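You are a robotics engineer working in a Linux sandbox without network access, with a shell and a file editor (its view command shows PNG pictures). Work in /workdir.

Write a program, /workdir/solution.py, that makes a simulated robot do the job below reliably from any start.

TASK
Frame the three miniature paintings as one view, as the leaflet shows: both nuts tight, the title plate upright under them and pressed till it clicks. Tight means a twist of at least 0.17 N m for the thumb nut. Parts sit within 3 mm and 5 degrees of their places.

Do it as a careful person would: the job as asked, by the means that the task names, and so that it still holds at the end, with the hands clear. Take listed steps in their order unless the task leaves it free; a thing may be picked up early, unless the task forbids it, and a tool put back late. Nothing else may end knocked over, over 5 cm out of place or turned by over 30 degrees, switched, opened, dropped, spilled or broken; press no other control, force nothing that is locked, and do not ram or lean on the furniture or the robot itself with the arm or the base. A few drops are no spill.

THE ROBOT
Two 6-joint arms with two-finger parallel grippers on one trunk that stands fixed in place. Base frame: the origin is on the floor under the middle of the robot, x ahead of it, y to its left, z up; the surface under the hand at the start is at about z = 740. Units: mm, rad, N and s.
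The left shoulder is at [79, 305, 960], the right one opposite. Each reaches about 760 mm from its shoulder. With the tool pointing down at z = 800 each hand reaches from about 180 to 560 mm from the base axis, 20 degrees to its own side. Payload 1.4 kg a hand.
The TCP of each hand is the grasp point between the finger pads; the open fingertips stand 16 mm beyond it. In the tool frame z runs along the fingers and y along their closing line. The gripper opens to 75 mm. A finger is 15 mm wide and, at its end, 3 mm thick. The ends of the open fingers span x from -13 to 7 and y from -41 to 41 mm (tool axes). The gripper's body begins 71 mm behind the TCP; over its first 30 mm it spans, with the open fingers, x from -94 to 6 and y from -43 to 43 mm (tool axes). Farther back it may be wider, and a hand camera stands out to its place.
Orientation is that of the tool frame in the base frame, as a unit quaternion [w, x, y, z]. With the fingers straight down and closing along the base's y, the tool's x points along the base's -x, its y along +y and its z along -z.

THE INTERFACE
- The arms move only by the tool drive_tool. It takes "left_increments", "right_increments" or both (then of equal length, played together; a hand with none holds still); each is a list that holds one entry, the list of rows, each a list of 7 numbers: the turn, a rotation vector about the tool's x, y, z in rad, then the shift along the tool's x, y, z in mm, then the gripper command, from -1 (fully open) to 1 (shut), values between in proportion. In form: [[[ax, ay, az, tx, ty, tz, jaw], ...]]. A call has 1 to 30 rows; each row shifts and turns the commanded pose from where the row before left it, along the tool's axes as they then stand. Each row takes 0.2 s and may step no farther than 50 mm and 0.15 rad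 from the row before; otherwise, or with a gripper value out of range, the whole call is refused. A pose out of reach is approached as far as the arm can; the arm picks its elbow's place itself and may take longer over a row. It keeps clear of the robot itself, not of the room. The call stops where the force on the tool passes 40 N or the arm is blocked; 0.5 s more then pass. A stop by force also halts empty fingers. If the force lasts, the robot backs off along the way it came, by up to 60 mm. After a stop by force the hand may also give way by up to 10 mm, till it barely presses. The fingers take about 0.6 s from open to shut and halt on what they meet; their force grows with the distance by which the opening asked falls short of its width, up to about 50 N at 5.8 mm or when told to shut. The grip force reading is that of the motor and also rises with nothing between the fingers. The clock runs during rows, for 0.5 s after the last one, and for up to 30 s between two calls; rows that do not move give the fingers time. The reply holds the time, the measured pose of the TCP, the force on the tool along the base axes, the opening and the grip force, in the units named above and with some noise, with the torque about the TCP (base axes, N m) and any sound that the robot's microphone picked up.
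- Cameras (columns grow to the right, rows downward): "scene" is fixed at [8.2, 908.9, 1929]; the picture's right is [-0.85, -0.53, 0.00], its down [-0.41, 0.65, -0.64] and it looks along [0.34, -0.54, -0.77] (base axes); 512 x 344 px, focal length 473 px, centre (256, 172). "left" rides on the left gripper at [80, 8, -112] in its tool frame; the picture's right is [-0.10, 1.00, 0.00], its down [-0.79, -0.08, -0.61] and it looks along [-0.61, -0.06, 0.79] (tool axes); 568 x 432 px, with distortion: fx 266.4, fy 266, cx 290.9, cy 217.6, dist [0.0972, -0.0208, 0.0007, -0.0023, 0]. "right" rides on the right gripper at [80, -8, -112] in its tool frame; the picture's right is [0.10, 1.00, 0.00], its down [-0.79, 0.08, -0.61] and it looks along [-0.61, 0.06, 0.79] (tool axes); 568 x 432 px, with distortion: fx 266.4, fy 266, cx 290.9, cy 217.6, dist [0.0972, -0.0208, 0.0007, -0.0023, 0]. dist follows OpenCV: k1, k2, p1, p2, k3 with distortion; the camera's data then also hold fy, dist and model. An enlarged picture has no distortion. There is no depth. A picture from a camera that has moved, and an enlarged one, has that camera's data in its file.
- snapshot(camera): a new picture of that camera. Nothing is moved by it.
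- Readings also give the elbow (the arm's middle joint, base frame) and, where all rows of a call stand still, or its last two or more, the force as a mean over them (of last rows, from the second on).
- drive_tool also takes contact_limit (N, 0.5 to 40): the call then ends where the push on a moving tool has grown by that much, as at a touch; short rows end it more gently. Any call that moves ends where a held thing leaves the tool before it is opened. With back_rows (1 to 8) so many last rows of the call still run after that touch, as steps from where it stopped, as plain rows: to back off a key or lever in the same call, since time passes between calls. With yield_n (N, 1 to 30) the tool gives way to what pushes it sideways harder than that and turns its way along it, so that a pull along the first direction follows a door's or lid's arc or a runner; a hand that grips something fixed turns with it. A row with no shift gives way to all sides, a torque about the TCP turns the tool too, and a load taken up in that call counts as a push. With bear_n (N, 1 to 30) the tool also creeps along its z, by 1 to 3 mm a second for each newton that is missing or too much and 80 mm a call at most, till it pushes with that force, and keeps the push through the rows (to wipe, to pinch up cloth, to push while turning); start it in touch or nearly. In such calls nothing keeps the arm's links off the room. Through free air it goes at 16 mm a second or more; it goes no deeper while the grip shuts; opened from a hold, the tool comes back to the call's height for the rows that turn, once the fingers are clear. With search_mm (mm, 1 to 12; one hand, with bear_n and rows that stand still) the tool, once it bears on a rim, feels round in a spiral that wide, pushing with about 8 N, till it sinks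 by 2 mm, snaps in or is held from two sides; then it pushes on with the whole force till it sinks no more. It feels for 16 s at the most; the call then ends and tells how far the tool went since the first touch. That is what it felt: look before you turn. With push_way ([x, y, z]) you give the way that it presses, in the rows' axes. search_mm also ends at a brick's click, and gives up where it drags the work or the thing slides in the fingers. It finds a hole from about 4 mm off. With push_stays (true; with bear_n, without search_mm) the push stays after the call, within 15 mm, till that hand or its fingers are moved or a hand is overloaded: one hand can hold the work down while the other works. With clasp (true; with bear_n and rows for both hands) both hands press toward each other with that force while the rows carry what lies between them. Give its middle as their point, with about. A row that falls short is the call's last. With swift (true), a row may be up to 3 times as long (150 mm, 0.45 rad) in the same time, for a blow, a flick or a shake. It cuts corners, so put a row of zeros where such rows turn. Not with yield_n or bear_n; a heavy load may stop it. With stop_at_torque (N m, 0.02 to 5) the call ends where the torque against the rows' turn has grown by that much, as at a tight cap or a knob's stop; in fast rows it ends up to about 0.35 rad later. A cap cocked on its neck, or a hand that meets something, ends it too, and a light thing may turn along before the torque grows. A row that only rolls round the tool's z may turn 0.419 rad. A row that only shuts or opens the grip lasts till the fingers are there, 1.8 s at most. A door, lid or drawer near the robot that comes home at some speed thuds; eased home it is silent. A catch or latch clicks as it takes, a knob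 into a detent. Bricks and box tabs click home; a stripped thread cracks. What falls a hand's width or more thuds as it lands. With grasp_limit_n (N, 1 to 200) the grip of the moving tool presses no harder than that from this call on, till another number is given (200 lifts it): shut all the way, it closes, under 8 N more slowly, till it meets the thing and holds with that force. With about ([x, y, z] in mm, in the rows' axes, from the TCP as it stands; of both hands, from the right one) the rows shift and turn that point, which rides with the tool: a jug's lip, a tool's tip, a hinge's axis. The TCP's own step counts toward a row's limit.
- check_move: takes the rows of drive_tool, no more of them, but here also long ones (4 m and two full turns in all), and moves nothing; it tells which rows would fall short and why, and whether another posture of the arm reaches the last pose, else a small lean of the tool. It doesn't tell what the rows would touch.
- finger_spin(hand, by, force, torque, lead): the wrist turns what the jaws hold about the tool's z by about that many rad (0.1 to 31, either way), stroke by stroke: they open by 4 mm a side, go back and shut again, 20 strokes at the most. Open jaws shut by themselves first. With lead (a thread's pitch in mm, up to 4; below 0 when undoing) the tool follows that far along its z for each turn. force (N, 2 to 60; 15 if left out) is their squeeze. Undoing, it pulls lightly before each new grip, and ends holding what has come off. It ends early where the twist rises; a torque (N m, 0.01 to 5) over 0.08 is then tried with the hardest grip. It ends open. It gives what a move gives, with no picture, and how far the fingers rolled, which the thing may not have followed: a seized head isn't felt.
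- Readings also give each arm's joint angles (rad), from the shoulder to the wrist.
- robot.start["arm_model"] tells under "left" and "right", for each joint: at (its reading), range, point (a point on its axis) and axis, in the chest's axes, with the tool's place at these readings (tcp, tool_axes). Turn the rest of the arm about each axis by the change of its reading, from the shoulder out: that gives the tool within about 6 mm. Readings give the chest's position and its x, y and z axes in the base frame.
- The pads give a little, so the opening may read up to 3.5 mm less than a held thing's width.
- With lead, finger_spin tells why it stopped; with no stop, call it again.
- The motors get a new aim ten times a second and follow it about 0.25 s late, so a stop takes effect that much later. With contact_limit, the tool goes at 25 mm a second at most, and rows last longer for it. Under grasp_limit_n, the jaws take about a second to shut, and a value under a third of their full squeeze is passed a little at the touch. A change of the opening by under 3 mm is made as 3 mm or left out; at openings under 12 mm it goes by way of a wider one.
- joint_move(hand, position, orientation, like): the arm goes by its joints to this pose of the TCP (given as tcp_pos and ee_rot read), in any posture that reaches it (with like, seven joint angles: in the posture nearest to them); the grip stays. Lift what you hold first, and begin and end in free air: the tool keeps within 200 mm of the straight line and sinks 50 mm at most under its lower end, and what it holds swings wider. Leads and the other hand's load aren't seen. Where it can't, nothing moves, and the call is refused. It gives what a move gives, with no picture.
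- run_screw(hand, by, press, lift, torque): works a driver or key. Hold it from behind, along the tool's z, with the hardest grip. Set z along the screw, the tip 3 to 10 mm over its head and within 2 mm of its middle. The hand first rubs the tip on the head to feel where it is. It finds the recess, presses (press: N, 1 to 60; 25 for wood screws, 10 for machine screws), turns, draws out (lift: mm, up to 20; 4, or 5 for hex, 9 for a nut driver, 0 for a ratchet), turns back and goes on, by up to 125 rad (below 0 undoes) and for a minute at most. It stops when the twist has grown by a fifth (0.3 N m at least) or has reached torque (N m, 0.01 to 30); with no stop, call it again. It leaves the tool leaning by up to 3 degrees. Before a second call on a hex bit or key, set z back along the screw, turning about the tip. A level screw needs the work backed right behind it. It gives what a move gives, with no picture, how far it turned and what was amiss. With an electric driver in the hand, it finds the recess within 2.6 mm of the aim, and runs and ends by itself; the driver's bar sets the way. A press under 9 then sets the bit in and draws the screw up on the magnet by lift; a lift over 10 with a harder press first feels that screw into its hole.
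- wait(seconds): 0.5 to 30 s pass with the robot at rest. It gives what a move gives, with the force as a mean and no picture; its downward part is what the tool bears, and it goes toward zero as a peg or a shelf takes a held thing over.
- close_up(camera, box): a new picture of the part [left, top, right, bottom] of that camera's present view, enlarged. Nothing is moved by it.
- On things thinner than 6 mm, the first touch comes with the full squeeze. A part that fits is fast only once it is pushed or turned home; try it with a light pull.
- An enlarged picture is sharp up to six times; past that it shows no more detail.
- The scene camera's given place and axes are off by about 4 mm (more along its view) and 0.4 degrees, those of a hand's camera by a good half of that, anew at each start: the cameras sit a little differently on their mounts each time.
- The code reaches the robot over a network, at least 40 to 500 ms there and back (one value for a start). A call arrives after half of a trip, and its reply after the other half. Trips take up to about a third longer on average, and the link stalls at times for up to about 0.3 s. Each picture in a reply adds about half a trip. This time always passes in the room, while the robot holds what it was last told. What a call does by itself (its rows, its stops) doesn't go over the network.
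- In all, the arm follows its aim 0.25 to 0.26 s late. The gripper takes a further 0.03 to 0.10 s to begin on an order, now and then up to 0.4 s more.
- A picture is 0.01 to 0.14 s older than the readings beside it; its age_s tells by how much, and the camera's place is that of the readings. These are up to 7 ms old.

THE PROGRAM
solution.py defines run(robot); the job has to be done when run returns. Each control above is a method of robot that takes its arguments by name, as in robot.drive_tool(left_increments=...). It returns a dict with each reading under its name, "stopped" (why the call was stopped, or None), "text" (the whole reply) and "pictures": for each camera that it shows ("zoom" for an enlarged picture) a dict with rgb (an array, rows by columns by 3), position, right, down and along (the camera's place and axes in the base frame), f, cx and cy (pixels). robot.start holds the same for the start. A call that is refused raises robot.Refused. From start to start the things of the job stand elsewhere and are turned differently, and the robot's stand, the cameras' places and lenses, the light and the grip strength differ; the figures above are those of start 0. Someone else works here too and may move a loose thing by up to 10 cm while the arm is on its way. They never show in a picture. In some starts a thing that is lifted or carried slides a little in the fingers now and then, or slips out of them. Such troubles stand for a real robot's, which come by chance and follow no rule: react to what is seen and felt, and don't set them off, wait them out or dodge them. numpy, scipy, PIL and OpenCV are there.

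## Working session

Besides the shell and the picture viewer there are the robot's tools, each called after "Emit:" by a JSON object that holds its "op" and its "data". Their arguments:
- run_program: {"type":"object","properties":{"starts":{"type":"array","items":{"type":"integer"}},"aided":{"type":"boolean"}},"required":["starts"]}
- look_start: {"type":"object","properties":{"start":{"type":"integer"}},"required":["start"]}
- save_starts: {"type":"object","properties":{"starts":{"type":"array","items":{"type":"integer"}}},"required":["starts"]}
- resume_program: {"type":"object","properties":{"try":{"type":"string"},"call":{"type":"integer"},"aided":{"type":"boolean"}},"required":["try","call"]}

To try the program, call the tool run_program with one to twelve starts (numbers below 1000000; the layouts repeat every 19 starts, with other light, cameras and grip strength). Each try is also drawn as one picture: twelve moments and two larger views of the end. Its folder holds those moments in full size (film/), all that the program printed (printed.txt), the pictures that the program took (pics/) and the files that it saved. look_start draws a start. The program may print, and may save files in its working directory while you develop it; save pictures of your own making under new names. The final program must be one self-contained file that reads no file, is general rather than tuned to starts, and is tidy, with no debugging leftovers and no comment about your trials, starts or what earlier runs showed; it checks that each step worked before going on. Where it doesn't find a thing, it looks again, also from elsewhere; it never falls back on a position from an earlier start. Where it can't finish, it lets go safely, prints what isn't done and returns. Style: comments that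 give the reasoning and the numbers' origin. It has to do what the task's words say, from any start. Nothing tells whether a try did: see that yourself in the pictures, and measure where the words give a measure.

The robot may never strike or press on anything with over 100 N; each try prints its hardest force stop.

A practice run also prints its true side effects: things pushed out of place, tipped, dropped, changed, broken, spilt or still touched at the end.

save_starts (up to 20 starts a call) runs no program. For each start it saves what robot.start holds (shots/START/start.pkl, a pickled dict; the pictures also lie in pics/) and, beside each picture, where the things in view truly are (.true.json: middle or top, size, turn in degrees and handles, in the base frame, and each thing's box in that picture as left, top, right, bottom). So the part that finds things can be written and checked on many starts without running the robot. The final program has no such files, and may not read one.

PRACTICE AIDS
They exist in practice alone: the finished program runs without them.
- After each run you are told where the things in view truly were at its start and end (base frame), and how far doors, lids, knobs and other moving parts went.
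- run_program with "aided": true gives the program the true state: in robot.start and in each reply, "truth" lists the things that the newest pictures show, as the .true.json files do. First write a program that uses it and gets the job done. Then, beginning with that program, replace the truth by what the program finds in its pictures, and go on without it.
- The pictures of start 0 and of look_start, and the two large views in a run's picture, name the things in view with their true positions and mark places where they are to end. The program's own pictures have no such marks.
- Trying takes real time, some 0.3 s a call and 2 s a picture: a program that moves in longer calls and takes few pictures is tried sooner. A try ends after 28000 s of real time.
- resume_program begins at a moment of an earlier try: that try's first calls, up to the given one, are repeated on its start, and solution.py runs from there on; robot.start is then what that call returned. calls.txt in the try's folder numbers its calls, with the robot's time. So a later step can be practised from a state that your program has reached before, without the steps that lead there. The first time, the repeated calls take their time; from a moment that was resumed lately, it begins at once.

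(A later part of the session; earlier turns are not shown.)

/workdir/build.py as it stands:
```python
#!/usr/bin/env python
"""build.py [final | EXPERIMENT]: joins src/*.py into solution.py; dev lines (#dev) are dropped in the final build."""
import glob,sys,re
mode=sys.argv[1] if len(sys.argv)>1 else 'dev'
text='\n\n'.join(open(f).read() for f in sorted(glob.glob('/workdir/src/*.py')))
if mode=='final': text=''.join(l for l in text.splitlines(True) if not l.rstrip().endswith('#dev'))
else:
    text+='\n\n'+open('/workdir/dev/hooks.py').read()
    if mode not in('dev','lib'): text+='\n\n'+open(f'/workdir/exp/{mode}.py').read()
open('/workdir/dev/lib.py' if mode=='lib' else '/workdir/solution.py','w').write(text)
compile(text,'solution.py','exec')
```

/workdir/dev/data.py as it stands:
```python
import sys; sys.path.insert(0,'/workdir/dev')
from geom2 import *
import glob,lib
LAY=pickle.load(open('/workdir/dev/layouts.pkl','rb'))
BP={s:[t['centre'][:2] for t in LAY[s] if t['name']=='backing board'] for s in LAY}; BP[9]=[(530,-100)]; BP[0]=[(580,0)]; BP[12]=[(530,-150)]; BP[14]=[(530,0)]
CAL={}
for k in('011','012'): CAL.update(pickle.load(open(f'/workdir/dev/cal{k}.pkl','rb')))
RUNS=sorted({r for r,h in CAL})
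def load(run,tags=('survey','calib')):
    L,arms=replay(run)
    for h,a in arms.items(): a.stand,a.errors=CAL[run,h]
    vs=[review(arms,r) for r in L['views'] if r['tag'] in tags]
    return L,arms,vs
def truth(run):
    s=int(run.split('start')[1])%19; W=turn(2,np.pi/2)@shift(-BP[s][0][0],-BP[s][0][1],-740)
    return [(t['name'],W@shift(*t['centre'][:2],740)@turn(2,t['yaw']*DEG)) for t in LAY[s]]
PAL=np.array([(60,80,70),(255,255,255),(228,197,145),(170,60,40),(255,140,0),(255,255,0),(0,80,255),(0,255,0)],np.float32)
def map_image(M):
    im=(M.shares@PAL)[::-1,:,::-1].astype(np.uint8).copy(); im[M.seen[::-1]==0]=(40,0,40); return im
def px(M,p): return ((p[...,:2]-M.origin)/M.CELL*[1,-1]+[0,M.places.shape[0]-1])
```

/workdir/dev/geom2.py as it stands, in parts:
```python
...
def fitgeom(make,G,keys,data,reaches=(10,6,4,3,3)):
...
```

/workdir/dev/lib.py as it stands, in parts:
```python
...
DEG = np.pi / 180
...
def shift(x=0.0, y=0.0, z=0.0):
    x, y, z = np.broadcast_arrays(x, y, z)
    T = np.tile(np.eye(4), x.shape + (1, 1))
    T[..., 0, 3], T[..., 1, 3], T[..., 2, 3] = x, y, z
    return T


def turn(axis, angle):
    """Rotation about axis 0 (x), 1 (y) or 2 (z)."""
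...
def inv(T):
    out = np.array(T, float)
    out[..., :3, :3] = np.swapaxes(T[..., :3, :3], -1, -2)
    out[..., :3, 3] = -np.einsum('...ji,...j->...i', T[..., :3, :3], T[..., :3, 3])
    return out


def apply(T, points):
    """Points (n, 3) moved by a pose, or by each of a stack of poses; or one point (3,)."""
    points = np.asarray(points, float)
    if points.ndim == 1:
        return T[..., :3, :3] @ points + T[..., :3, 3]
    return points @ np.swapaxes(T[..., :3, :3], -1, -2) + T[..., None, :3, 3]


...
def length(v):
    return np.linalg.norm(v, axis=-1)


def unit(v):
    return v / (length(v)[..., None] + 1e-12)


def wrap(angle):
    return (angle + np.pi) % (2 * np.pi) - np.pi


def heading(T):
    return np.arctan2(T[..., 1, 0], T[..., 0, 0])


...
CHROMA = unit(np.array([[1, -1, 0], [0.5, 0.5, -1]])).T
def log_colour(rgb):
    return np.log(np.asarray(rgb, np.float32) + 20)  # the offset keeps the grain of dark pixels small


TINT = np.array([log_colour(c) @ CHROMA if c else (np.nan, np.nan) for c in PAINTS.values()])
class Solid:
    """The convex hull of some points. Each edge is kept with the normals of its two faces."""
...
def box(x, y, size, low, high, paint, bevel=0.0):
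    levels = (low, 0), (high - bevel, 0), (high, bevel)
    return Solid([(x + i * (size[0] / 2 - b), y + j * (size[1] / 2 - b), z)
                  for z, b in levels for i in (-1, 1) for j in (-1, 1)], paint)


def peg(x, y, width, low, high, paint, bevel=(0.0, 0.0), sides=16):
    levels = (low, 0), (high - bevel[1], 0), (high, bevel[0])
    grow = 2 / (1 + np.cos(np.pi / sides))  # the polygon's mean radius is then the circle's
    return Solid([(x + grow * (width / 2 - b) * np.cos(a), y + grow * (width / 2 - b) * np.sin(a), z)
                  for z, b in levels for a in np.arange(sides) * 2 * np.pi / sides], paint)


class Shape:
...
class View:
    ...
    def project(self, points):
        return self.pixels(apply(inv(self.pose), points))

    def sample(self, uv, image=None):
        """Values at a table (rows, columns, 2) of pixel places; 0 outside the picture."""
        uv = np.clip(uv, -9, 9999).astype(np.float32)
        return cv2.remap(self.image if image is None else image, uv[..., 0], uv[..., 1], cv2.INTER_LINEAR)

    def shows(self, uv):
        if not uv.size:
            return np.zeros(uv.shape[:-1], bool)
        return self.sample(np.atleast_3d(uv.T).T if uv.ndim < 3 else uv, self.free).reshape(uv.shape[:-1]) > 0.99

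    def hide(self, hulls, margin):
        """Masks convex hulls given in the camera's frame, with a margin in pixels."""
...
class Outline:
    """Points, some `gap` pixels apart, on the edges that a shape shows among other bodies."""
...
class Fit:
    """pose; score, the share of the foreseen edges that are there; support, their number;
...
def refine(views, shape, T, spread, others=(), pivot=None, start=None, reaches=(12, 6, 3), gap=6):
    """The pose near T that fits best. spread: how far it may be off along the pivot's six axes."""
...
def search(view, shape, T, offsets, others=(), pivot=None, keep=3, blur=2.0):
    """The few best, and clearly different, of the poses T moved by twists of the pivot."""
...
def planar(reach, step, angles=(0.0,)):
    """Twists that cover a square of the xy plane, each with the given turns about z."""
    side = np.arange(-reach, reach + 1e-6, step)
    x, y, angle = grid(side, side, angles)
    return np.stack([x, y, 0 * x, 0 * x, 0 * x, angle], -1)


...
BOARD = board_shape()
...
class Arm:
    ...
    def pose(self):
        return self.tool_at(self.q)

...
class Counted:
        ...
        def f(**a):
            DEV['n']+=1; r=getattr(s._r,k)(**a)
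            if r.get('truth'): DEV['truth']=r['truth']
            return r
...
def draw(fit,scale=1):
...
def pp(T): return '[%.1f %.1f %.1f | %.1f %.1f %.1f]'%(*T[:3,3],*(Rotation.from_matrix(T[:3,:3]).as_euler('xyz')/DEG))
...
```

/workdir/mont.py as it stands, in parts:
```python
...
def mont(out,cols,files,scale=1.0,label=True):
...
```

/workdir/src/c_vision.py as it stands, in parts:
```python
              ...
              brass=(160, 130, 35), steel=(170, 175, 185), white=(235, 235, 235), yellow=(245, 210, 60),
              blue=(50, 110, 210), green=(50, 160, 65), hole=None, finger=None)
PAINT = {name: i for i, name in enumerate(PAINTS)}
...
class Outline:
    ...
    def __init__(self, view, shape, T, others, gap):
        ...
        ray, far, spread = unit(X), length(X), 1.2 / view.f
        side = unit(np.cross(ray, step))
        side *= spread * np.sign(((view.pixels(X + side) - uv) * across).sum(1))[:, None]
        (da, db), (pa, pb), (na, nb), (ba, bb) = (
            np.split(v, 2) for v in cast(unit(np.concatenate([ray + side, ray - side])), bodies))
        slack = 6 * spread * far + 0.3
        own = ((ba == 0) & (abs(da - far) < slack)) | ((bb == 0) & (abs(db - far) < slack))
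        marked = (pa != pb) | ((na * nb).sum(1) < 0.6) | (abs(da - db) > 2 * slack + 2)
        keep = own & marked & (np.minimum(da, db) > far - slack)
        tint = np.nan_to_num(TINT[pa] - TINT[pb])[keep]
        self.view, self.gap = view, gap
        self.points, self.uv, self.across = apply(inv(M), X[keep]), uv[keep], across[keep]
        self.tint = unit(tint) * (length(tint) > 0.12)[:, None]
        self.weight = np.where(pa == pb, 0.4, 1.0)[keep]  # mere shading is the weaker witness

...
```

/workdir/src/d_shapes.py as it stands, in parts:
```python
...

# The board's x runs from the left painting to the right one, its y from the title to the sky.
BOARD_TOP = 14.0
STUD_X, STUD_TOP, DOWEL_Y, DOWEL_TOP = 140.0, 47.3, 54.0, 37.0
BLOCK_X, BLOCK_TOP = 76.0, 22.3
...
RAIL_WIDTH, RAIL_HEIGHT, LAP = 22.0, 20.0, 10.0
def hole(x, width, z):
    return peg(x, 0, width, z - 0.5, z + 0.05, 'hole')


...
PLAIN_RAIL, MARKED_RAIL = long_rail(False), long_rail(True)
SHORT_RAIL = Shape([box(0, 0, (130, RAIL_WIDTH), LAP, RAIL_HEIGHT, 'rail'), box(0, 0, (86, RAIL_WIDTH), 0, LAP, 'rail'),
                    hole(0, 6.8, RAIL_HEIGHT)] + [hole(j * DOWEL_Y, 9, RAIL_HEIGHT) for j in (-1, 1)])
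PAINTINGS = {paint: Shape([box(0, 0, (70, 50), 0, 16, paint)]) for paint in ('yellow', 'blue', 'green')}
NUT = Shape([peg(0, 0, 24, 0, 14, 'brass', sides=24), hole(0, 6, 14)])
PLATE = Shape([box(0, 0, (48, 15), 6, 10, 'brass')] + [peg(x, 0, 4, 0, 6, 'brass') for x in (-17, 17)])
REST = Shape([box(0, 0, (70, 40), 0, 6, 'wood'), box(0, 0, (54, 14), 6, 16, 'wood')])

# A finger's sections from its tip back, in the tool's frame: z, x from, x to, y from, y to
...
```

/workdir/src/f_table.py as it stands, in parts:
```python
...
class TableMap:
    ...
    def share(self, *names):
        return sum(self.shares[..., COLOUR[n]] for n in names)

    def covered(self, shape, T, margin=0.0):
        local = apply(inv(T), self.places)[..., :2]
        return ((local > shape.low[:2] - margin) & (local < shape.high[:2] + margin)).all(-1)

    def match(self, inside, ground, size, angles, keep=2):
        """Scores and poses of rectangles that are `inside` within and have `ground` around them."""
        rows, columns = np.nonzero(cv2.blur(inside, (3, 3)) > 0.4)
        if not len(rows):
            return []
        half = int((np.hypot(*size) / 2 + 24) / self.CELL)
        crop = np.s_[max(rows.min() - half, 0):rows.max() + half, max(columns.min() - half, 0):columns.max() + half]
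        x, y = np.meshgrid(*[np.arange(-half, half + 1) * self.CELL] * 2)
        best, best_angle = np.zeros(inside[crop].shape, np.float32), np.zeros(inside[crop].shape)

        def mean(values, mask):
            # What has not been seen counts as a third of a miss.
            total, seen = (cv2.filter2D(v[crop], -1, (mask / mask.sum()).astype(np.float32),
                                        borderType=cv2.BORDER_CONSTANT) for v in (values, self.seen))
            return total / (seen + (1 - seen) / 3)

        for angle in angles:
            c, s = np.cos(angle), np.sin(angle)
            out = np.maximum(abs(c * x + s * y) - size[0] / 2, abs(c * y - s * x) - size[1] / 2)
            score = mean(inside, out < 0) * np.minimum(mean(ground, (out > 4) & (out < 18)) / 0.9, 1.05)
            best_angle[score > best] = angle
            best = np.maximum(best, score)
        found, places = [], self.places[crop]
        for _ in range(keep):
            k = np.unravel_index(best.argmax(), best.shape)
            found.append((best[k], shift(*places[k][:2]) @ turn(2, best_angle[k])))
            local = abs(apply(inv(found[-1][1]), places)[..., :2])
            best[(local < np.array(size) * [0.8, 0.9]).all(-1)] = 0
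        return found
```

View /workdir/v/m.png

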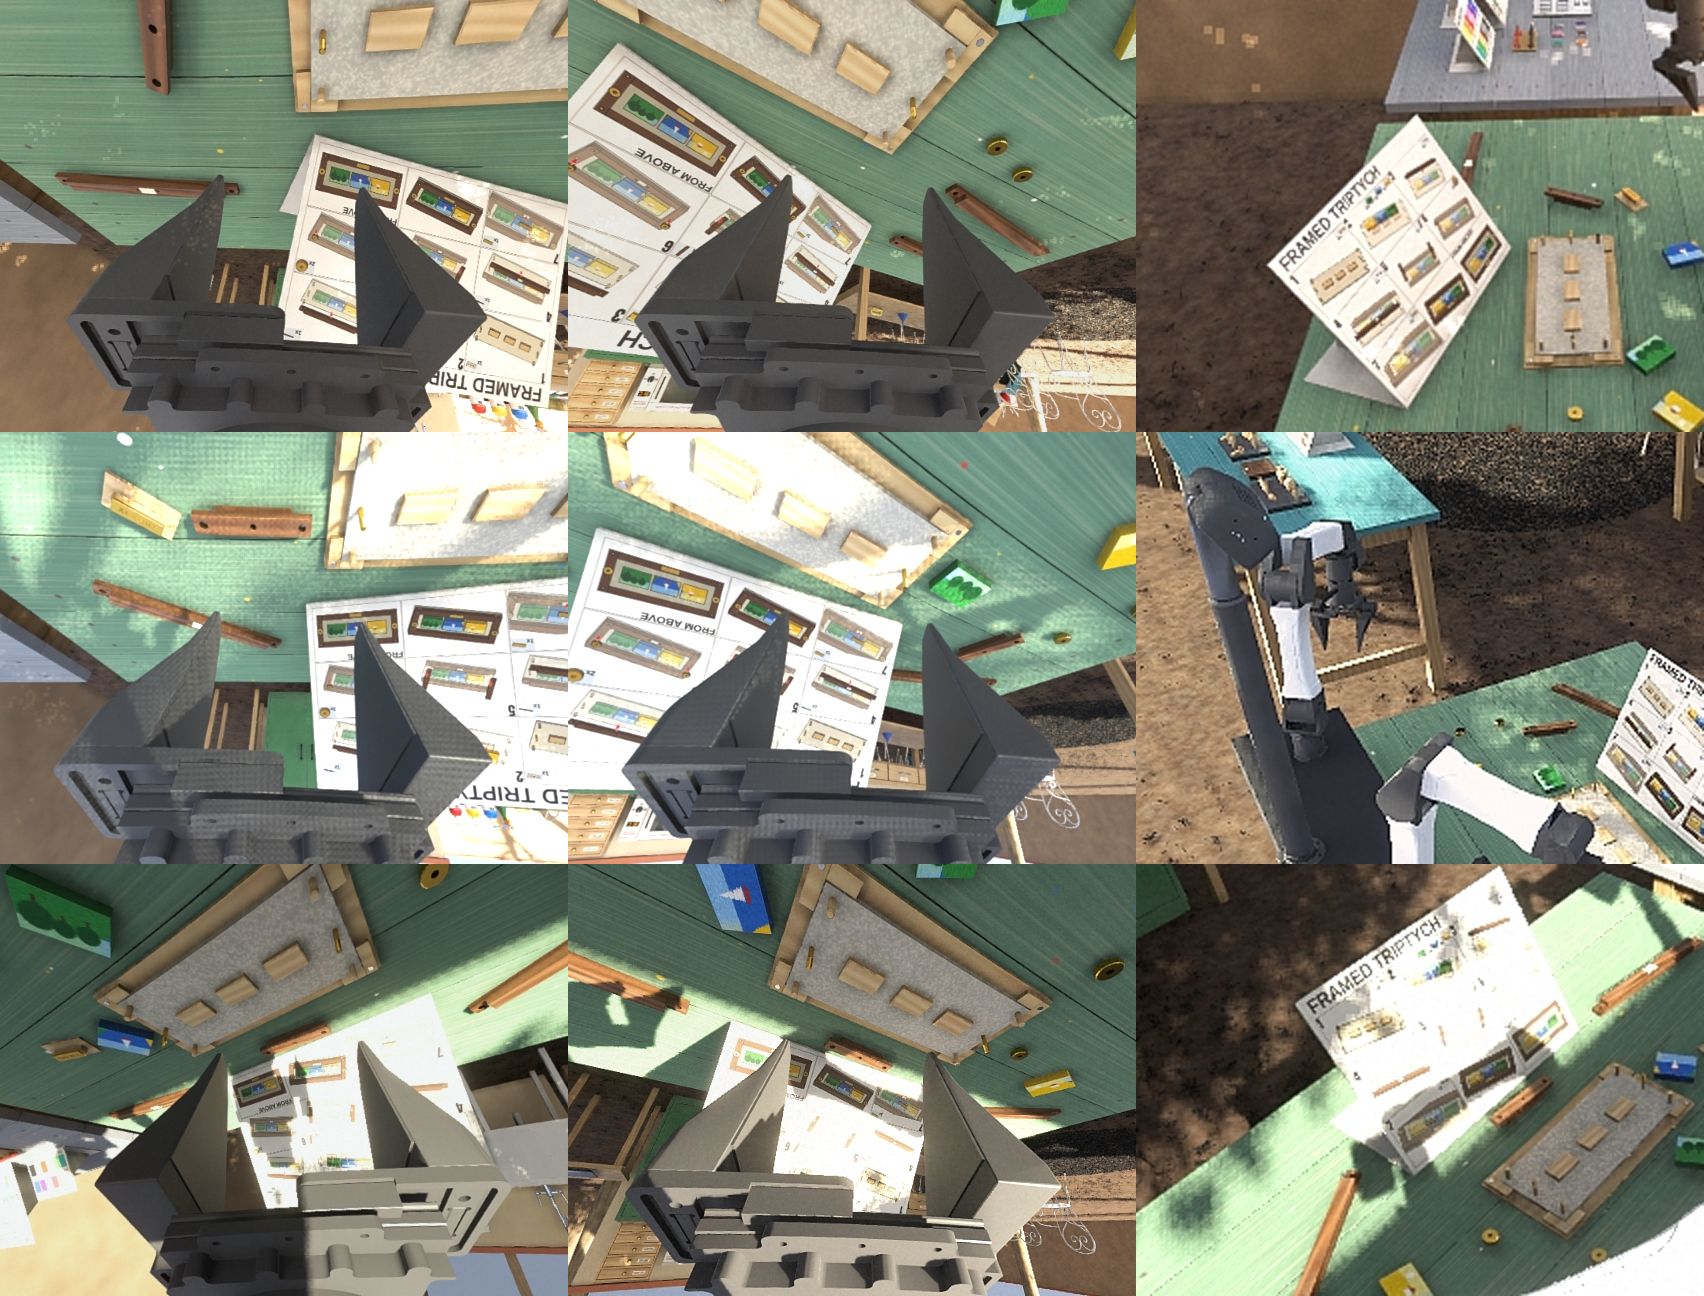

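```bash
cd /workdir && python - <<'E'
import re
s=open('src/f_table.py').read()
s=s.replace('''    def match(self, inside, ground, size, angles, keep=2):
        """Scores and poses of rectangles that are `inside` within and have `ground` around them."""''','''    def match(self, inside, ground, size, angles, keep=2, back=np.inf):
        """Scores and poses of rectangles that are `inside` within and have `ground` around them,
        up to `back` along their own y."""''')
s=s.replace('''            out = np.maximum(abs(c * x + s * y) - size[0] / 2, abs(c * y - s * x) - size[1] / 2)
            score = mean(inside, out < 0) * np.minimum(mean(ground, (out > 4) & (out < 18)) / 0.9, 1.05)
''','''            out = np.maximum(abs(c * x + s * y) - size[0] / 2, abs(c * y - s * x) - size[1] / 2)
            around = (out > 4) & (out < 18) & (c * y - s * x < back)
            score = mean(inside, out < 0) * np.minimum(mean(ground, around) / 0.9, 1.05)
''')
open('src/f_table.py','w').write(s)
E
./build.py lib; cat > /tmp/m3.py <<'E'
from data import *
def make(G): return Shape([Solid([(i*G['w'],y,z) for i in(-1,1) for y,z in((0,0),(0,G['t']),(G['b'],G['h']),(G['d'],0))],'card')])
G=dict(w=210,t=1.,b=96,h=265,d=193); LEAFLET=make(G); data=[]
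for run in RUNS:
    L,arms,vs=load(run); M=TableMap(vs,(0,200),(500,220),3); t=time.time()
    inside=M.share('card')*~M.covered(BOARD,np.eye(4),8)
    c=M.match(inside,M.share('table'),(420,24),np.arange(-30,31,2)*DEG,3,0)
    fits=[refine(vs,LEAFLET,T@shift(0,-12),[20,20,.3,.003,.003,.06],reaches=(20,12,6),gap=12) for s,T in c]
    print(run,['%.2f %.2f %d'%(s,f.score,f.support) for (s,T),f in zip(c,fits)],pp(c[0][1]),pp(fits[0].pose),'%.1f'%(time.time()-t))
    data.append(dict(views=vs,T=fits[0].pose,spread=[20,20,.3,.003,.003,.06]))
    if len(data)>6: data.pop(0)
G=fitgeom(make,G,['w','b','h','d'],data,(20,14,10,6,4))
mont('v/m.png',3,[im for d in data[:3] for im in sorted(zip([len(o.uv) for o in d['fit'].outlines],range(99),draw(d['fit'])))[-3:] for im in [im[2]]],1)
E
./py /tmp/m3.py
```

```text
011_start19 ['0.75 0.26 53', '0.44 0.06 12', '0.44 0.06 10'] [-30.0 220.0 0.0 | 0.0 0.0 -2.0] [-32.5 211.4 -0.1 | -0.0 -0.0 -2.8] 0.8
011_start20 ['0.97 0.42 121', '0.40 0.07 17', '0.35 0.32 80'] [-10.0 220.0 0.0 | 0.0 0.0 -4.0] [-8.2 210.3 -0.1 | -0.0 -0.0 -3.3] 0.8
011_start21 ['0.94 0.42 103', '0.38 0.28 74', '0.38 0.27 70'] [-15.0 237.5 0.0 | 0.0 0.0 2.0] [-13.9 229.5 -0.1 | -0.0 -0.0 1.9] 0.8
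011_start22 ['0.97 0.46 139', '0.44 0.31 74', '0.34 0.27 60'] [-47.5 205.0 0.0 | 0.0 0.0 -20.0] [-49.4 194.5 -0.1 | -0.0 0.0 -20.7] 0.8
011_start23 ['0.95 0.49 122', '0.44 0.35 74', '0.34 0.41 99'] [-35.0 202.5 0.0 | 0.0 0.0 -2.0] [-37.0 194.3 -0.1 | -0.0 -0.0 -2.7] 0.8
011_start24 ['0.96 0.45 117', '0.43 0.28 71', '0.38 0.23 69'] [-82.5 210.0 0.0 | 0.0 0.0 -8.0] [-84.1 200.4 -0.2 | -0.0 0.1 -8.1] 0.8
011_start25 ['0.97 0.42 124', '0.42 0.28 78', '0.38 0.20 67'] [-12.5 230.0 0.0 | 0.0 0.0 -10.0] [-15.5 220.5 -0.3 | -0.0 -0.0 -10.2] 0.8
011_start26 ['0.99 0.37 91', '0.45 0.21 52', '0.40 0.37 91'] [67.5 230.0 0.0 | 0.0 0.0 -2.0] [66.5 219.4 0.0 | -0.0 0.0 -2.8] 0.8
011_start27 ['0.97 0.47 126', '0.39 0.39 94', '0.38 0.23 67'] [-10.0 200.0 0.0 | 0.0 0.0 -8.0] [-10.2 191.1 -0.1 | -0.0 0.0 -7.1] 0.8
011_start28 ['0.96 0.42 112', '0.43 0.26 71', '0.42 0.20 43'] [75.0 230.0 0.0 | 0.0 0.0 6.0] [78.1 222.9 -0.0 | -0.0 -0.0 6.0] 0.8
012_start31 ['0.93 0.44 139', '0.36 0.30 85', '0.35 0.25 50'] [-15.0 142.5 0.0 | 0.0 0.0 8.0] [-16.0 132.8 -0.0 | 0.0 -0.1 7.1] 0.8
012_start33 ['0.68 0.11 29', '0.35 0.06 13', '0.33 0.06 18'] [-10.0 195.0 0.0 | 0.0 0.0 0.0] [-8.1 182.3 -0.0 | -0.0 0.2 1.9] 0.8
20 0.380 w=209.86 b=109.43 h=261.18 d=190.91
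14 0.388 w=210.32 b=117.15 h=260.64 d=189.33
10 0.393 w=210.92 b=124.18 h=260.75 d=188.74
6 0.397 w=211.18 b=129.54 h=260.35 d=188.66
4 0.395 w=211.23 b=133.71 h=259.73 d=188.80
```

```bash
cd /workdir && sed -i 's/b=96,h=265/b=145,h=262/; s/(20,14,10,6,4)/(20,20,14,10,10,6,6,4)/; s/^    print(run.*$//' /tmp/m3.py && ./py /tmp/m3.py
```

```text
20 0.402 w=210.31 b=150.08 h=259.16 d=192.27
20 0.400 w=210.42 b=152.98 h=257.71 d=191.52
14 0.396 w=211.14 b=153.39 h=258.65 d=193.23
10 0.406 w=211.48 b=151.77 h=259.77 d=195.47
10 0.411 w=211.50 b=150.68 h=260.02 d=197.93
6 0.408 w=211.51 b=148.91 h=260.20 d=199.56
6 0.409 w=211.49 b=147.70 h=260.51 d=200.03
4 0.402 w=211.47 b=146.98 h=260.16 d=200.71
```

```bash
cd /workdir && cat > /tmp/m4.py <<'E'
from data import *
ims=[]
for run in RUNS[1:7]:
    L,arms,vs=load(run)
    for name,T in truth(run):
        if name in('thumb nut','title plate'):
            p=T[:3,3]+[0,0,8]; c=[(length(p-v.pose[:3,3]),i) for i,v in enumerate(vs) if v.shows(v.project(p+np.array([[15,15,0],[-15,-15,0],[15,-15,0],[-15,15,0]]))).all() and 0.3<-unit(p-v.pose[:3,3])[2]<.7]
            if c:
                d,i=min(c); v=vs[i]; u=v.project(p[None])[0]; r=int(266/d*(30 if name[1]=='h' else 50))
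                ims.append(cv2.resize(cv2.getRectSubPix(np.asarray(v.picture['rgb'])[...,::-1].copy(),(2*r,2*r),tuple(u)),(280,280),interpolation=cv2.INTER_CUBIC))
ims+=[cv2.resize(cv2.imread('runs/005_start2/pics/042_zoom.png')[:,68:500],(280,280))]
mont('v/m.png',6,ims[-18:],1)
E
./py /tmp/m4.py
```

```text
(no output)
```

View /workdir/v/m.png

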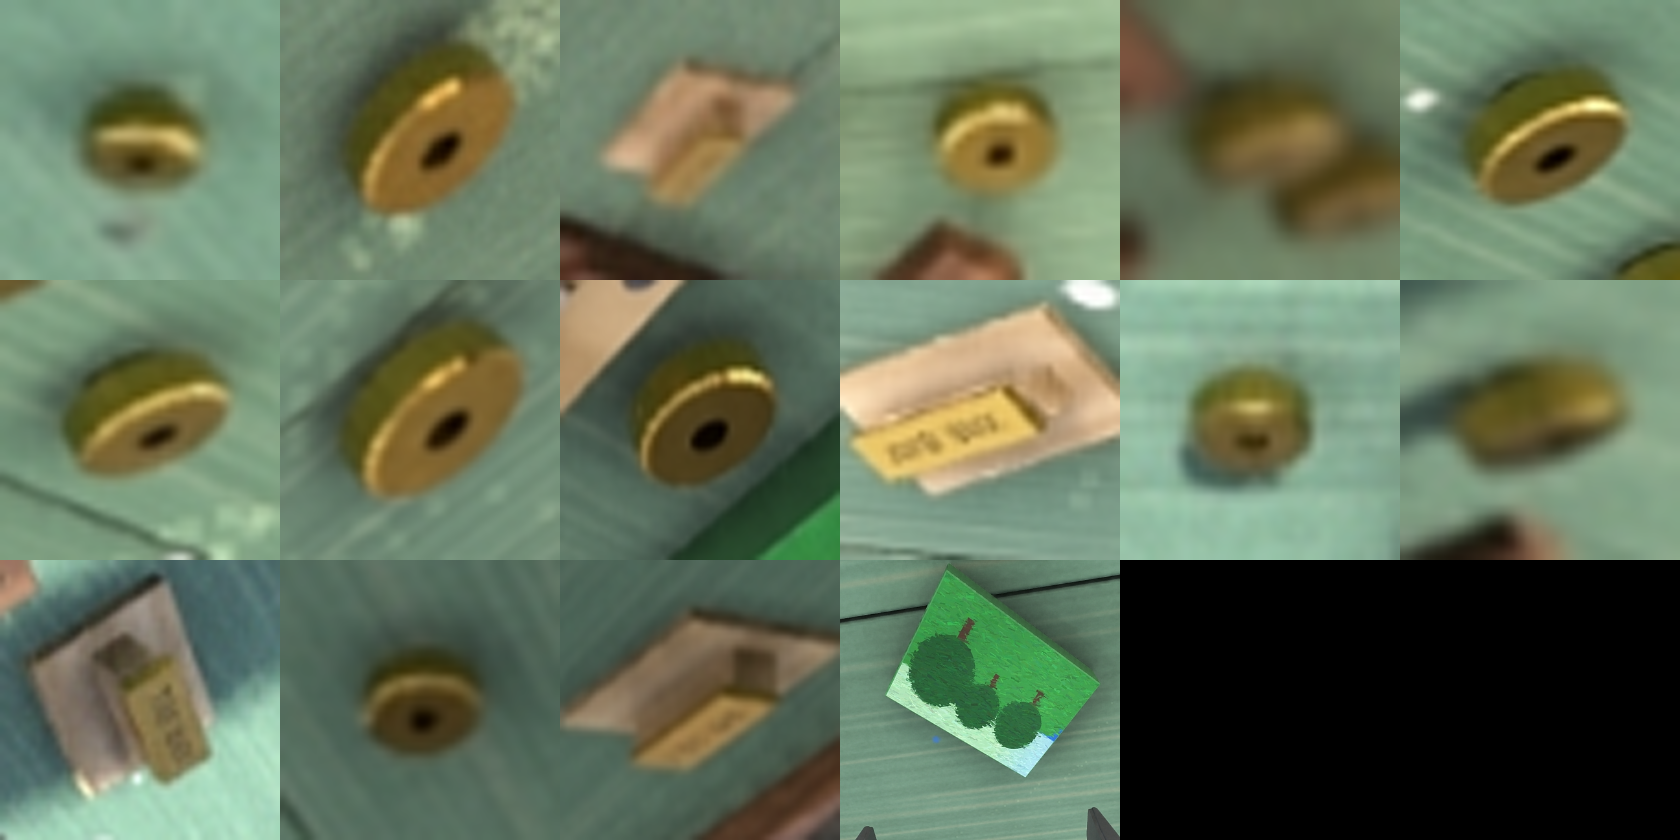

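```bash
cd /workdir && python - <<'E'
s=open('src/d_shapes.py').read()
s=s.replace('''NUT = Shape([peg(0, 0, 24, 0, 14, 'brass', sides=24), hole(0, 6, 14)])''','''NUT = Shape([peg(0, 0, 24, 5.5, 14, 'brass', (0.8, 0.8), 24), peg(0, 0, 12, 0, 5.5, 'brass'), hole(0, 5.5, 14)])''')
s=s.replace('''REST = Shape([box(0, 0, (70, 40), 0, 6, 'wood'), box(0, 0, (54, 14), 6, 16, 'wood')])
''','''REST = Shape([box(0, 0, (70, 40), 0, 3, 'wood'), box(0, 0, (50, 12), 3, 16, 'wood')])
ON_REST = shift(z=10)  # the plate, with its pins sunk in the rest
# The leaflet stands like a tent; its origin is in the middle of its front foot.
LEAFLET = Shape([Solid([(i * 211.5, y, z) for i in (-1, 1) for y, z in ((0, 0), (0, 2), (149, 262), (200, 0))], 'card')])
''')
open('src/d_shapes.py','w').write(s)
E
cat > src/g_things.py <<'E'
# ---------------------------------------------------------------------------------------------
# The parts, and how they are told apart and located in pictures.

HALF_TURN = turn(2, np.pi)
ON_TABLE = [8, 8, 1.0, 0.006, 0.006, 0.15]  # how far off a thing seen in the map may be, along its six axes


class Thing:
    """colours and size: how it shows in the map. goal: its place in the frame, if it has one.
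    alike: the turns about z that change nothing about it."""

    def __init__(self, name, shape, colours, size, goal=None, alike=(0.0,)):
        self.name, self.shape, self.colours, self.size, self.goal = name, shape, colours, size, goal
        self.alike = turn(2, np.array(alike))
        self.pose, self.placed = None, False


def all_things():
    """In the order in which they are looked for: small brass ones last, as others show brass, too."""
    both_ways, brown = (0, np.pi), ('rail', 'brass')
    things = [Thing('plain rail', PLAIN_RAIL, brown, (302, 26), shift(0, DOWEL_Y, BOARD_TOP), both_ways),
              Thing('marked rail', MARKED_RAIL, brown, (302, 26), shift(0, -DOWEL_Y, BOARD_TOP), both_ways)]
    for k, (paint, colours) in enumerate(dict(yellow=('yellow', 'brass'), blue=('blue',), green=('green',)).items()):
        things.append(Thing(paint + ' painting', PAINTINGS[paint], colours, (70, 50), shift((k - 1) * BLOCK_X, 0, BOARD_TOP)))
    things.append(Thing('rest', REST, ('wood', 'brass'), (70, 42)))
    for side, x in ('left', -STUD_X), ('right', STUD_X):
        things.append(Thing(side + ' rail', SHORT_RAIL, ('rail',), (130, 24), shift(x, 0, BOARD_TOP) @ turn(2, np.pi / 2), both_ways))
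    for side, x in ('left', -STUD_X), ('right', STUD_X):
        things.append(Thing(side + ' nut', NUT, ('brass',), (22, 22), shift(x, 0, BOARD_TOP + RAIL_HEIGHT), np.arange(24) * 15 * DEG))
    things.append(Thing('plate', PLATE, ('brass',), (48, 15), shift(0, -DOWEL_Y, BOARD_TOP + RAIL_HEIGHT - 6)))
    return {thing.name: thing for thing in things}


def best_views(views, shape, T, count):
    """The views that show the most of a shape's outline."""
    near = [v for v in views if v.shows(v.project(apply(T, shape.corners))).any()]
    return sorted(near, key=lambda v: -len(Outline(v, shape, T, (), 6).uv))[:count]


def colours_at(views, points):
    """Log-colours (rows, columns, 3) of upward faces at these points, and how well each was seen."""
    total, weight = np.zeros(points.shape), np.zeros(points.shape[:2]) + 1e-9
    for view in views:
        ray, uv = view.pose[:3, 3] - points, view.project(points)
        rgb = view.sample(uv)
        w = view.shows(uv) * (view.f * ray[..., 2] / length(ray) ** 2) ** 2 * np.where(rgb.max(-1) > 252, 0.1, 1)
        total, weight = total + w[..., None] * log_colour(rgb), weight + w
    return total / weight[..., None], weight


def patch_colour(views, T, xs, ys, z):
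    colours, weight = colours_at(views, apply(T, np.stack(np.broadcast_arrays(xs, np.c_[ys], z), -1)))
    return (colours * weight[..., None]).sum((0, 1)) / weight.sum() if weight.max() > 1e-6 else np.full(3, np.nan)


def label_contrast(views, T):
    """How much bluer than its brown a long rail is in the middle, where the marked one is white."""
    middle, beside = (patch_colour(views, T, xs, [-3, 0, 3], RAIL_HEIGHT) for xs in ([-6, -3, 0, 3, 6], [-45, -35, 35, 45]))
    return np.nan_to_num((middle - beside) @ [-1, 0, 1])


def sky_up(views, thing, T):
    """Above 0 if a painting's strip along its +y edge is the paler one, as each one's sky is."""
    top, bottom = (patch_colour(views, T, np.arange(-30, 31, 3), k * np.arange(15, 23), 16) for k in (1, -1))
    return np.nan_to_num((bottom - top) @ CHROMA @ unit(TINT[thing.shape.solids[0].paint]))


def find_leaflet(views):
    table = TableMap(views, (0, 200), (500, 220), 3)
    white = table.share('card') * ~table.covered(BOARD, np.eye(4), 8)
    # Its white lower margin lies close above the table; behind that, the map shows its front smeared out.
    for score, T in table.match(white, table.share('table'), (420, 24), np.arange(-44, 45, 2) * DEG, 1, back=0):
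        if score > 0.5:
            return refine(views, LEAFLET, T @ shift(0, -10), [6, 6, 0.3, 0.003, 0.003, 0.02], reaches=(12, 6), gap=12).pose
    return None


def locate(thing, views, table, others):
    """The fit of a thing on the table where the map shows one like it, apart from the other bodies."""
    taken = np.any([table.covered(shape, T, 5) for shape, T in others], axis=0)
    inside, ground = table.share(*thing.colours) * ~taken, np.maximum(table.share('table'), taken * table.seen)
    angles = np.arange(0, np.pi, 4.0 / thing.size[0] + 0.02) if thing.shape is not NUT else (0.0,)
    best = Fit(None)
    for score, T in table.match(inside, ground, thing.size, angles):
        if score > max(0.35, best.score):
            seen = best_views(views, thing.shape, T, 3)
            starts = search(seen[0], thing.shape, T, planar(9, 1.5, np.arange(-4, 5) * 5.0 / thing.size[0]), keep=2) if seen else []
            fit = max((refine(seen, thing.shape, T, ON_TABLE, start=s, reaches=(8, 5, 3)) for s in starts),
                      key=lambda f: f.support, default=best)
            fit.map_score = score  #dev
            best = max(best, fit, key=lambda f: f.score)
    return best
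E
./build.py lib; cat > /tmp/m5.py <<'E'
from data import *
OUT={}
for run in RUNS:
    L,arms,vs=load(run); t=time.time(); lf=find_leaflet(vs)
    for v in vs: v.hide([apply(inv(v.pose)@lf,LEAFLET.solids[0].points)],2)
    M=TableMap(vs); th=all_things(); others=[(BOARD,np.eye(4)),(LEAFLET,lf)]; line=[]; TR=truth(run)
    for n,x in th.items():
        if n=='plate': continue
        f=locate(x,vs,M,others)
        if f.pose is None: line.append(n+' NONE'); continue
        x.pose=f.pose; others.append((x.shape,f.pose)); d,k=min((length(T[:2,3]-f.pose[:2,3]),k) for k,(_,T) in enumerate(TR)); e=''
        if 'painting' in n:
            s=sky_up(vs,x,f.pose); e=' s%.2f'%abs(s)
            if s<0: x.pose=x.pose@HALF_TURN
            e+=' a%.0f'%(wrap(heading(x.pose)-heading(TR[k][1]))/DEG)
        if x.size[0]>300: e=' L%.2f%s'%(label_contrast(vs,f.pose),TR[k][0][0])
        line.append('%s %.2f/%.2f %.0f%s'%(n[:2]+n.split()[-1][0],f.map_score,f.score,d,e))
    print(run[9:],'|'.join(line),'%.0fs'%(time.time()-t)); OUT[run]={n:x.pose for n,x in th.items()}; OUT[run]['leaflet']=lf
pickle.dump(OUT,open('dev/found.pkl','wb'))
E
./py /tmp/m5.py
```

```text
19 plr 0.48/0.69 0 L0.49m|mar 0.36/0.48 1 L0.02l|yep 0.88/0.63 3 s0.96 a1|blp 0.86/0.55 1 s0.33 a0|grp 0.78/0.49 0 s0.31 a-0|rer 0.88/0.46 1|ler 0.69/0.63 2|rir 0.71/0.59 0|len 0.83/0.70 0|rin 0.85/0.69 1 20s
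20 plr 0.80/0.70 1 L0.01l|mar 0.74/0.66 2 L0.36m|yep 0.76/0.69 0 s0.77 a0|blp 0.77/0.57 1 s0.46 a1|grp 0.89/0.41 0 s0.33 a1|rer 0.83/0.52 2|ler 0.73/0.62 2|rir 0.62/0.51 1|len 0.81/0.68 2|rin 0.84/0.66 1 18s
21 plr 0.69/0.71 3 L0.02l|mar 0.51/0.52 2 L0.39m|yep 0.65/0.52 2 s0.72 a-0|blp 0.71/0.61 1 s0.33 a-1|grp 0.84/0.41 1 s0.31 a-0|rer 0.82/0.46 2|ler 0.84/0.67 2|rir 0.84/0.54 3|len 0.78/0.67 3|rin 0.79/0.62 2 19s
22 plr 0.77/0.59 2 L0.00l|mar 0.56/0.65 1 L0.30m|yep 0.83/0.72 0 s0.86 a0|blp 0.86/0.62 2 s0.32 a-0|grp 0.86/0.45 1 s0.34 a0|rer 0.82/0.57 2|ler 0.85/0.53 1|rir 0.62/0.50 2|len 0.78/0.77 0|rin 0.76/0.69 0 17s
23 plr 0.78/0.57 3 L-0.02l|mar 0.55/0.67 0 L0.33m|yep 0.74/0.60 1 s0.62 a-0|blp 0.77/0.55 0 s0.43 a-0|grp 0.85/0.43 1 s0.34 a0|rer 0.84/0.54 0|ler 0.83/0.60 1|rir 0.81/0.49 4|len 0.82/0.76 1|rin 0.78/0.67 1 18s
24 plr 0.71/0.60 3 L0.00l|mar 0.65/0.55 3 L0.43m|yep 0.79/0.63 3 s0.80 a-2|blp 0.74/0.50 1 s0.32 a-1|grp 0.84/0.44 1 s0.33 a-0|rer 0.71/0.40 2|ler 0.80/0.60 1|rir 0.81/0.57 2|len 0.77/0.68 2|rin 0.72/0.58 2 18s
25 plr 0.79/0.69 1 L0.40m|mar 0.60/0.54 1 L0.02l|yep 0.83/0.73 1 s0.89 a0|blp 0.88/0.57 2 s0.32 a-1|grp 0.75/0.40 1 s0.38 a-1|rer 0.83/0.43 1|ler 0.75/0.68 1|rir 0.84/0.60 1|len 0.84/0.77 2|rin 0.82/0.74 1 18s
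26 plr 0.78/0.63 1 L0.33m|mar 0.61/0.57 1 L0.02l|yep 0.82/0.71 0 s0.61 a-0|blp 0.77/0.59 0 s0.29 a0|grp 0.81/0.56 1 s0.31 a0|rer 0.85/0.60 2|ler 0.77/0.62 2|rir 0.77/0.57 2|len 0.81/0.71 1|rin 0.73/0.62 2 18s
27 plr 0.71/0.71 3 L-0.02l|mar 0.57/0.58 2 L0.41m|yep 0.81/0.69 0 s0.86 a0|blp 0.67/0.53 1 s0.46 a0|grp 1.00/0.30 8 s0.02 a-179|rer 0.86/0.45 0|ler 0.65/0.53 2|rir 0.81/0.49 1|len 0.80/0.70 2|rin 0.77/0.66 1 17s
28 plr 0.71/0.66 1 L-0.02l|mar 0.58/0.62 2 L0.37m|yep 0.71/0.49 3 s0.53 a0|blp 0.73/0.63 3 s0.43 a-0|grp 0.96/0.26 1 s0.39 a1|rer 0.85/0.40 2|ler 0.83/0.65 1|rir 0.85/0.62 3|len 0.74/0.66 2|rin 0.78/0.63 112 18s
31 plr 0.56/0.61 0 L0.42m|mar 0.56/0.63 0 L-0.02l|yep 0.79/0.65 1 s0.88 a1|blp 0.70/0.56 1 s0.39 a0|grp 0.76/0.57 1 s0.35 a1|rer 0.74/0.38 2|ler 0.84/0.59 1|rir 0.82/0.52 2|len 0.76/0.73 1|rin 0.80/0.48 3 19s
33 plr 0.48/0.65 3 L0.07l|mar 0.47/0.65 2 L0.61m|yep 0.83/0.82 2 s0.91 a-0|blp 0.84/0.57 0 s0.32 a1|grp 0.86/0.34 2 s0.29 a0|rer 0.83/0.47 2|ler 0.76/0.64 1|rir 0.51/0.65 2|len 0.81/0.72 1|rin 0.78/0.61 1 18s
```

```bash
cd /workdir && python - <<'E'
s=open('src/c_vision.py').read()
s=s.replace("green=(50, 160, 65), hole=None","green=(50, 160, 65), sky=(205, 230, 200), hole=None")
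s=s.replace('''        keep = own & marked & (np.minimum(da, db) > far - slack)
''','''        horizon = ((pa == PAINT['sky']) | (pb == PAINT['sky'])) & (ba == bb) & ((na * nb).sum(1) > 0.6)  # not straight
        keep = own & marked & ~horizon & (np.minimum(da, db) > far - slack)
''')
open('src/c_vision.py','w').write(s)
s=open('src/d_shapes.py').read()
s=s.replace('''PAINTINGS = {paint: Shape([box(0, 0, (70, 50), 0, 16, paint)]) for paint in ('yellow', 'blue', 'green')}
''','''# The green painting's sky is paler than the table, so its edges step the other way.
PAINTINGS = {paint: Shape([box(0, 0, (70, 50), 0, 16, paint)] + [box(0, 18, (70, 14), 15.9, 16.05, 'sky')] * (paint == 'green'))
             for paint in ('yellow', 'blue', 'green')}
''')
open('src/d_shapes.py','w').write(s)
s=open('src/f_table.py').read()
s=s.replace('''        rows, columns = np.nonzero(cv2.blur(inside, (3, 3)) > 0.4)
''','''        wide = (int(min(size) / self.CELL) + 24,) * 2
        rows, columns = np.nonzero((cv2.blur(inside, (3, 3)) > 0.4) & (cv2.blur(ground, wide) > 0.15))
''')
s=s.replace('''        half = int((np.hypot(*size) / 2 + 24) / self.CELL)
        crop = np.s_[max(rows.min() - half, 0):rows.max() + half, max(columns.min() - half, 0):columns.max() + half]
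        x, y = np.meshgrid(*[np.arange(-half, half + 1) * self.CELL] * 2)
''','''        crop = np.s_[max(rows.min() - 20, 0):rows.max() + 20, max(columns.min() - 20, 0):columns.max() + 20]
        half = int((np.hypot(*size) / 2 + 24) / self.CELL)
        x, y = np.meshgrid(*[np.arange(-half, half + 1) * self.CELL] * 2)
''')
s=s.replace('''            total, seen = (cv2.filter2D(v[crop], -1, (mask / mask.sum()).astype(np.float32),
                                        borderType=cv2.BORDER_CONSTANT) for v in (values, self.seen))
''','''            kernel = (mask / mask.sum()).astype(np.float32)[mask.any(1)][:, mask.any(0) | mask.any(0)[::-1]]
            total, seen = (cv2.filter2D(v[crop], -1, kernel, borderType=cv2.BORDER_CONSTANT) for v in (values, self.seen))
''').replace("[mask.any(1)][:, mask.any(0) | mask.any(0)[::-1]]","")
s=s.replace("around = (out > 4) & (out < 18)","around = (out > 8) & (out < 20)")
open('src/f_table.py','w').write(s)
s=open('src/g_things.py').read()
a=s.index("    angles = np.arange(0, np.pi, 4.0")
s=s[:a]+'''    step = min(14.0 / thing.size[0], 0.13)
    fits = []
    for score, T in table.match(inside, ground, thing.size, np.arange(0, 0.1 if thing.shape is NUT else np.pi, step)):
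        seen = best_views(views, thing.shape, T, 3) if score > 0.35 else []
        for T in [T, T @ HALF_TURN][:1 + (thing.shape is PAINTINGS['green'])] if seen else []:
            for start in search(seen[0], thing.shape, T, planar(12, 1.5, np.linspace(-1.5, 1.5, 7) * step), keep=2):
                fits.append(refine(seen, thing.shape, T, ON_TABLE, start=start, reaches=(8, 5, 3)))
                fits[-1].map_score = score  #dev
    return max(fits, key=lambda f: f.score, default=Fit(None))
'''
open('src/g_things.py','w').write(s)
E
./build.py lib; ./py /tmp/m5.py
```

```text
19 plr 0.56/0.68 0 L0.49m|mar 0.45/0.49 1 L0.02l|yep 0.93/0.63 3 s0.96 a0|blp 0.91/0.55 1 s0.33 a0|grp 0.82/0.55 1 s0.31 a-1|rer 0.89/0.46 1|ler 0.71/0.63 2|rir 0.73/0.60 0|len 0.83/0.70 0|rin 0.85/0.68 1 11s
20 plr 0.94/0.70 2 L0.01l|mar 0.75/0.66 2 L0.36m|yep 0.84/0.69 0 s0.77 a0|blp 0.78/0.57 1 s0.46 a1|grp 0.92/0.33 1 s0.32 a0|rer 0.83/0.54 2|ler 0.85/0.62 2|rir 0.74/0.51 2|len 0.81/0.68 2|rin 0.84/0.66 1 12s
21 plr 0.78/0.71 3 L0.02l|mar 0.57/0.52 2 L0.39m|yep 0.71/0.52 2 s0.70 a-0|blp 0.82/0.60 1 s0.33 a-0|grp 0.86/0.52 1 s0.31 a-0|rer 0.82/0.46 2|ler 0.92/0.67 2|rir 0.83/0.56 3|len 0.77/0.67 3|rin 0.80/0.62 2 12s
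22 plr 0.66/0.66 1 L0.30m|mar 0.94/0.50 2 L0.00l|yep 0.87/0.72 0 s0.86 a0|blp 0.87/0.62 2 s0.32 a-0|grp 0.87/0.45 1 s0.33 a0|rer 0.81/0.58 2|ler 0.84/0.53 1|rir 0.74/0.51 2|len 0.78/0.77 0|rin 0.77/0.69 0 10s
23 plr 0.61/0.68 0 L0.33m|mar 0.79/0.46 3 L-0.02l|yep 0.81/0.60 1 s0.62 a-0|blp 0.79/0.56 0 s0.43 a-0|grp 0.88/0.53 1 s0.33 a-0|rer 0.84/0.54 0|ler 0.84/0.60 1|rir 0.82/0.48 4|len 0.82/0.76 1|rin 0.78/0.68 1 12s
24 plr 0.72/0.60 3 L0.00l|mar 0.73/0.56 3 L0.43m|yep 0.85/0.63 3 s0.79 a-2|blp 0.79/0.47 2 s0.33 a-1|grp 0.86/0.55 1 s0.31 a-0|rer 0.72/0.40 2|ler 0.84/0.60 2|rir 0.84/0.59 1|len 0.77/0.67 2|rin 0.73/0.57 2 12s
25 plr 0.89/0.69 1 L0.40m|mar 0.74/0.54 1 L0.02l|yep 0.87/0.75 0 s0.90 a0|blp 0.88/0.56 2 s0.32 a-1|grp 0.84/0.50 1 s0.37 a-1|rer 0.84/0.44 1|ler 0.88/0.67 1|rir 0.93/0.60 1|len 0.84/0.77 2|rin 0.82/0.74 1 13s
26 plr 0.76/0.67 1 L0.02l|mar 0.82/0.59 0 L0.32m|yep 0.87/0.71 0 s0.61 a-0|blp 0.81/0.59 0 s0.29 a0|grp 0.84/0.60 1 s0.31 a0|rer 0.85/0.60 2|ler 0.78/0.62 2|rir 0.81/0.57 2|len 0.81/0.71 1|rin 0.73/0.62 2 13s
27 plr 0.86/0.71 3 L-0.02l|mar 0.72/0.58 2 L0.41m|yep 0.83/0.73 1 s0.88 a-0|blp 0.69/0.53 1 s0.46 a0|grp 1.01/0.37 2 s0.34 a-0|rer 0.87/0.45 0|ler 0.77/0.53 1|rir 0.91/0.49 1|len 0.80/0.70 2|rin 0.77/0.66 1 12s
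28 plr 0.84/0.66 1 L-0.02l|mar 0.73/0.62 2 L0.37m|yep 0.75/0.49 3 s0.53 a0|blp 0.77/0.63 3 s0.43 a-0|grp 0.99/0.28 1 s0.38 a1|rer 0.86/0.40 2|ler 0.85/0.66 1|rir 0.94/0.62 3|len 0.75/0.66 2|rin 0.78/0.63 112 13s
31 plr 0.68/0.63 1 L-0.02l|mar 0.63/0.60 0 L0.42m|yep 0.84/0.65 1 s0.88 a1|blp 0.75/0.55 1 s0.39 a0|grp 0.82/0.71 0 s0.34 a1|rer 0.74/0.38 2|ler 0.95/0.60 0|rir 0.86/0.53 2|len 0.76/0.73 1|rin 0.80/0.47 3 13s
33 plr 0.53/0.68 2 L0.61m|mar 0.35/0.64 2 L0.61m|yep 0.87/0.82 2 s0.91 a-0|blp 0.90/0.57 0 s0.32 a1|grp 0.88/0.25 1 s0.29 a-1|rer 0.85/0.47 2|ler 0.77/0.65 1|rir 0.59/0.64 2|len 0.81/0.71 1|rin 0.78/0.58 1 12s
```

```bash
cd /workdir && python - <<'E'
s=open('src/g_things.py').read()
s=s.replace('''    return max(fits, key=lambda f: f.score, default=Fit(None))
''','''    apart = [f for f in fits if taken[table.covered(thing.shape, f.pose)].mean() < 0.3]
    return max(apart, key=lambda f: f.score, default=Fit(None))
''').replace("if score > 0.35 else","if score > 0.3 else")
open('src/g_things.py','w').write(s)
E
./build.py lib; cat >> dev/data.py <<'E'
def crops(fit,size=300,pad=12):
    out=[];k=0
    for o in fit.outlines:
        uv=o.view.project(apply(fit.pose,o.points)); c=(uv.min(0)+uv.max(0))/2; r=np.ptp(uv,axis=0).max()/2+pad; s=size/2/r
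        A=np.array([[s,0,size/2-s*c[0]],[0,s,size/2-s*c[1]]]); im=cv2.warpAffine(np.asarray(o.view.picture['rgb'])[...,::-1].copy(),A,(size,size),flags=cv2.INTER_CUBIC)
        for p in uv:
            cv2.circle(im,tuple(int(round(x*16)) for x in A@[*p,1]),24,(255,0,255) if fit.hits[k]>.25 else (0,0,255),-1,cv2.LINE_AA,4); k+=1
        out.append(im)
    return out
E
cat > /tmp/m6.py <<'E'
from data import *
F=pickle.load(open('dev/found.pkl','rb')); ims=[]; th=all_things()
for run in ('011_start20','011_start28','012_start33','011_start27'):
    L,arms,vs=load(run)
    for n in('green painting','rest'):
        T=F[run][n]; f=refine(best_views(vs,th[n].shape,T,3),th[n].shape,T,ON_TABLE,reaches=(5,3)); ims+=crops(f)
mont('v/m.png',6,ims,1)
E
./py /tmp/m6.py
```

```text
(no output)
```

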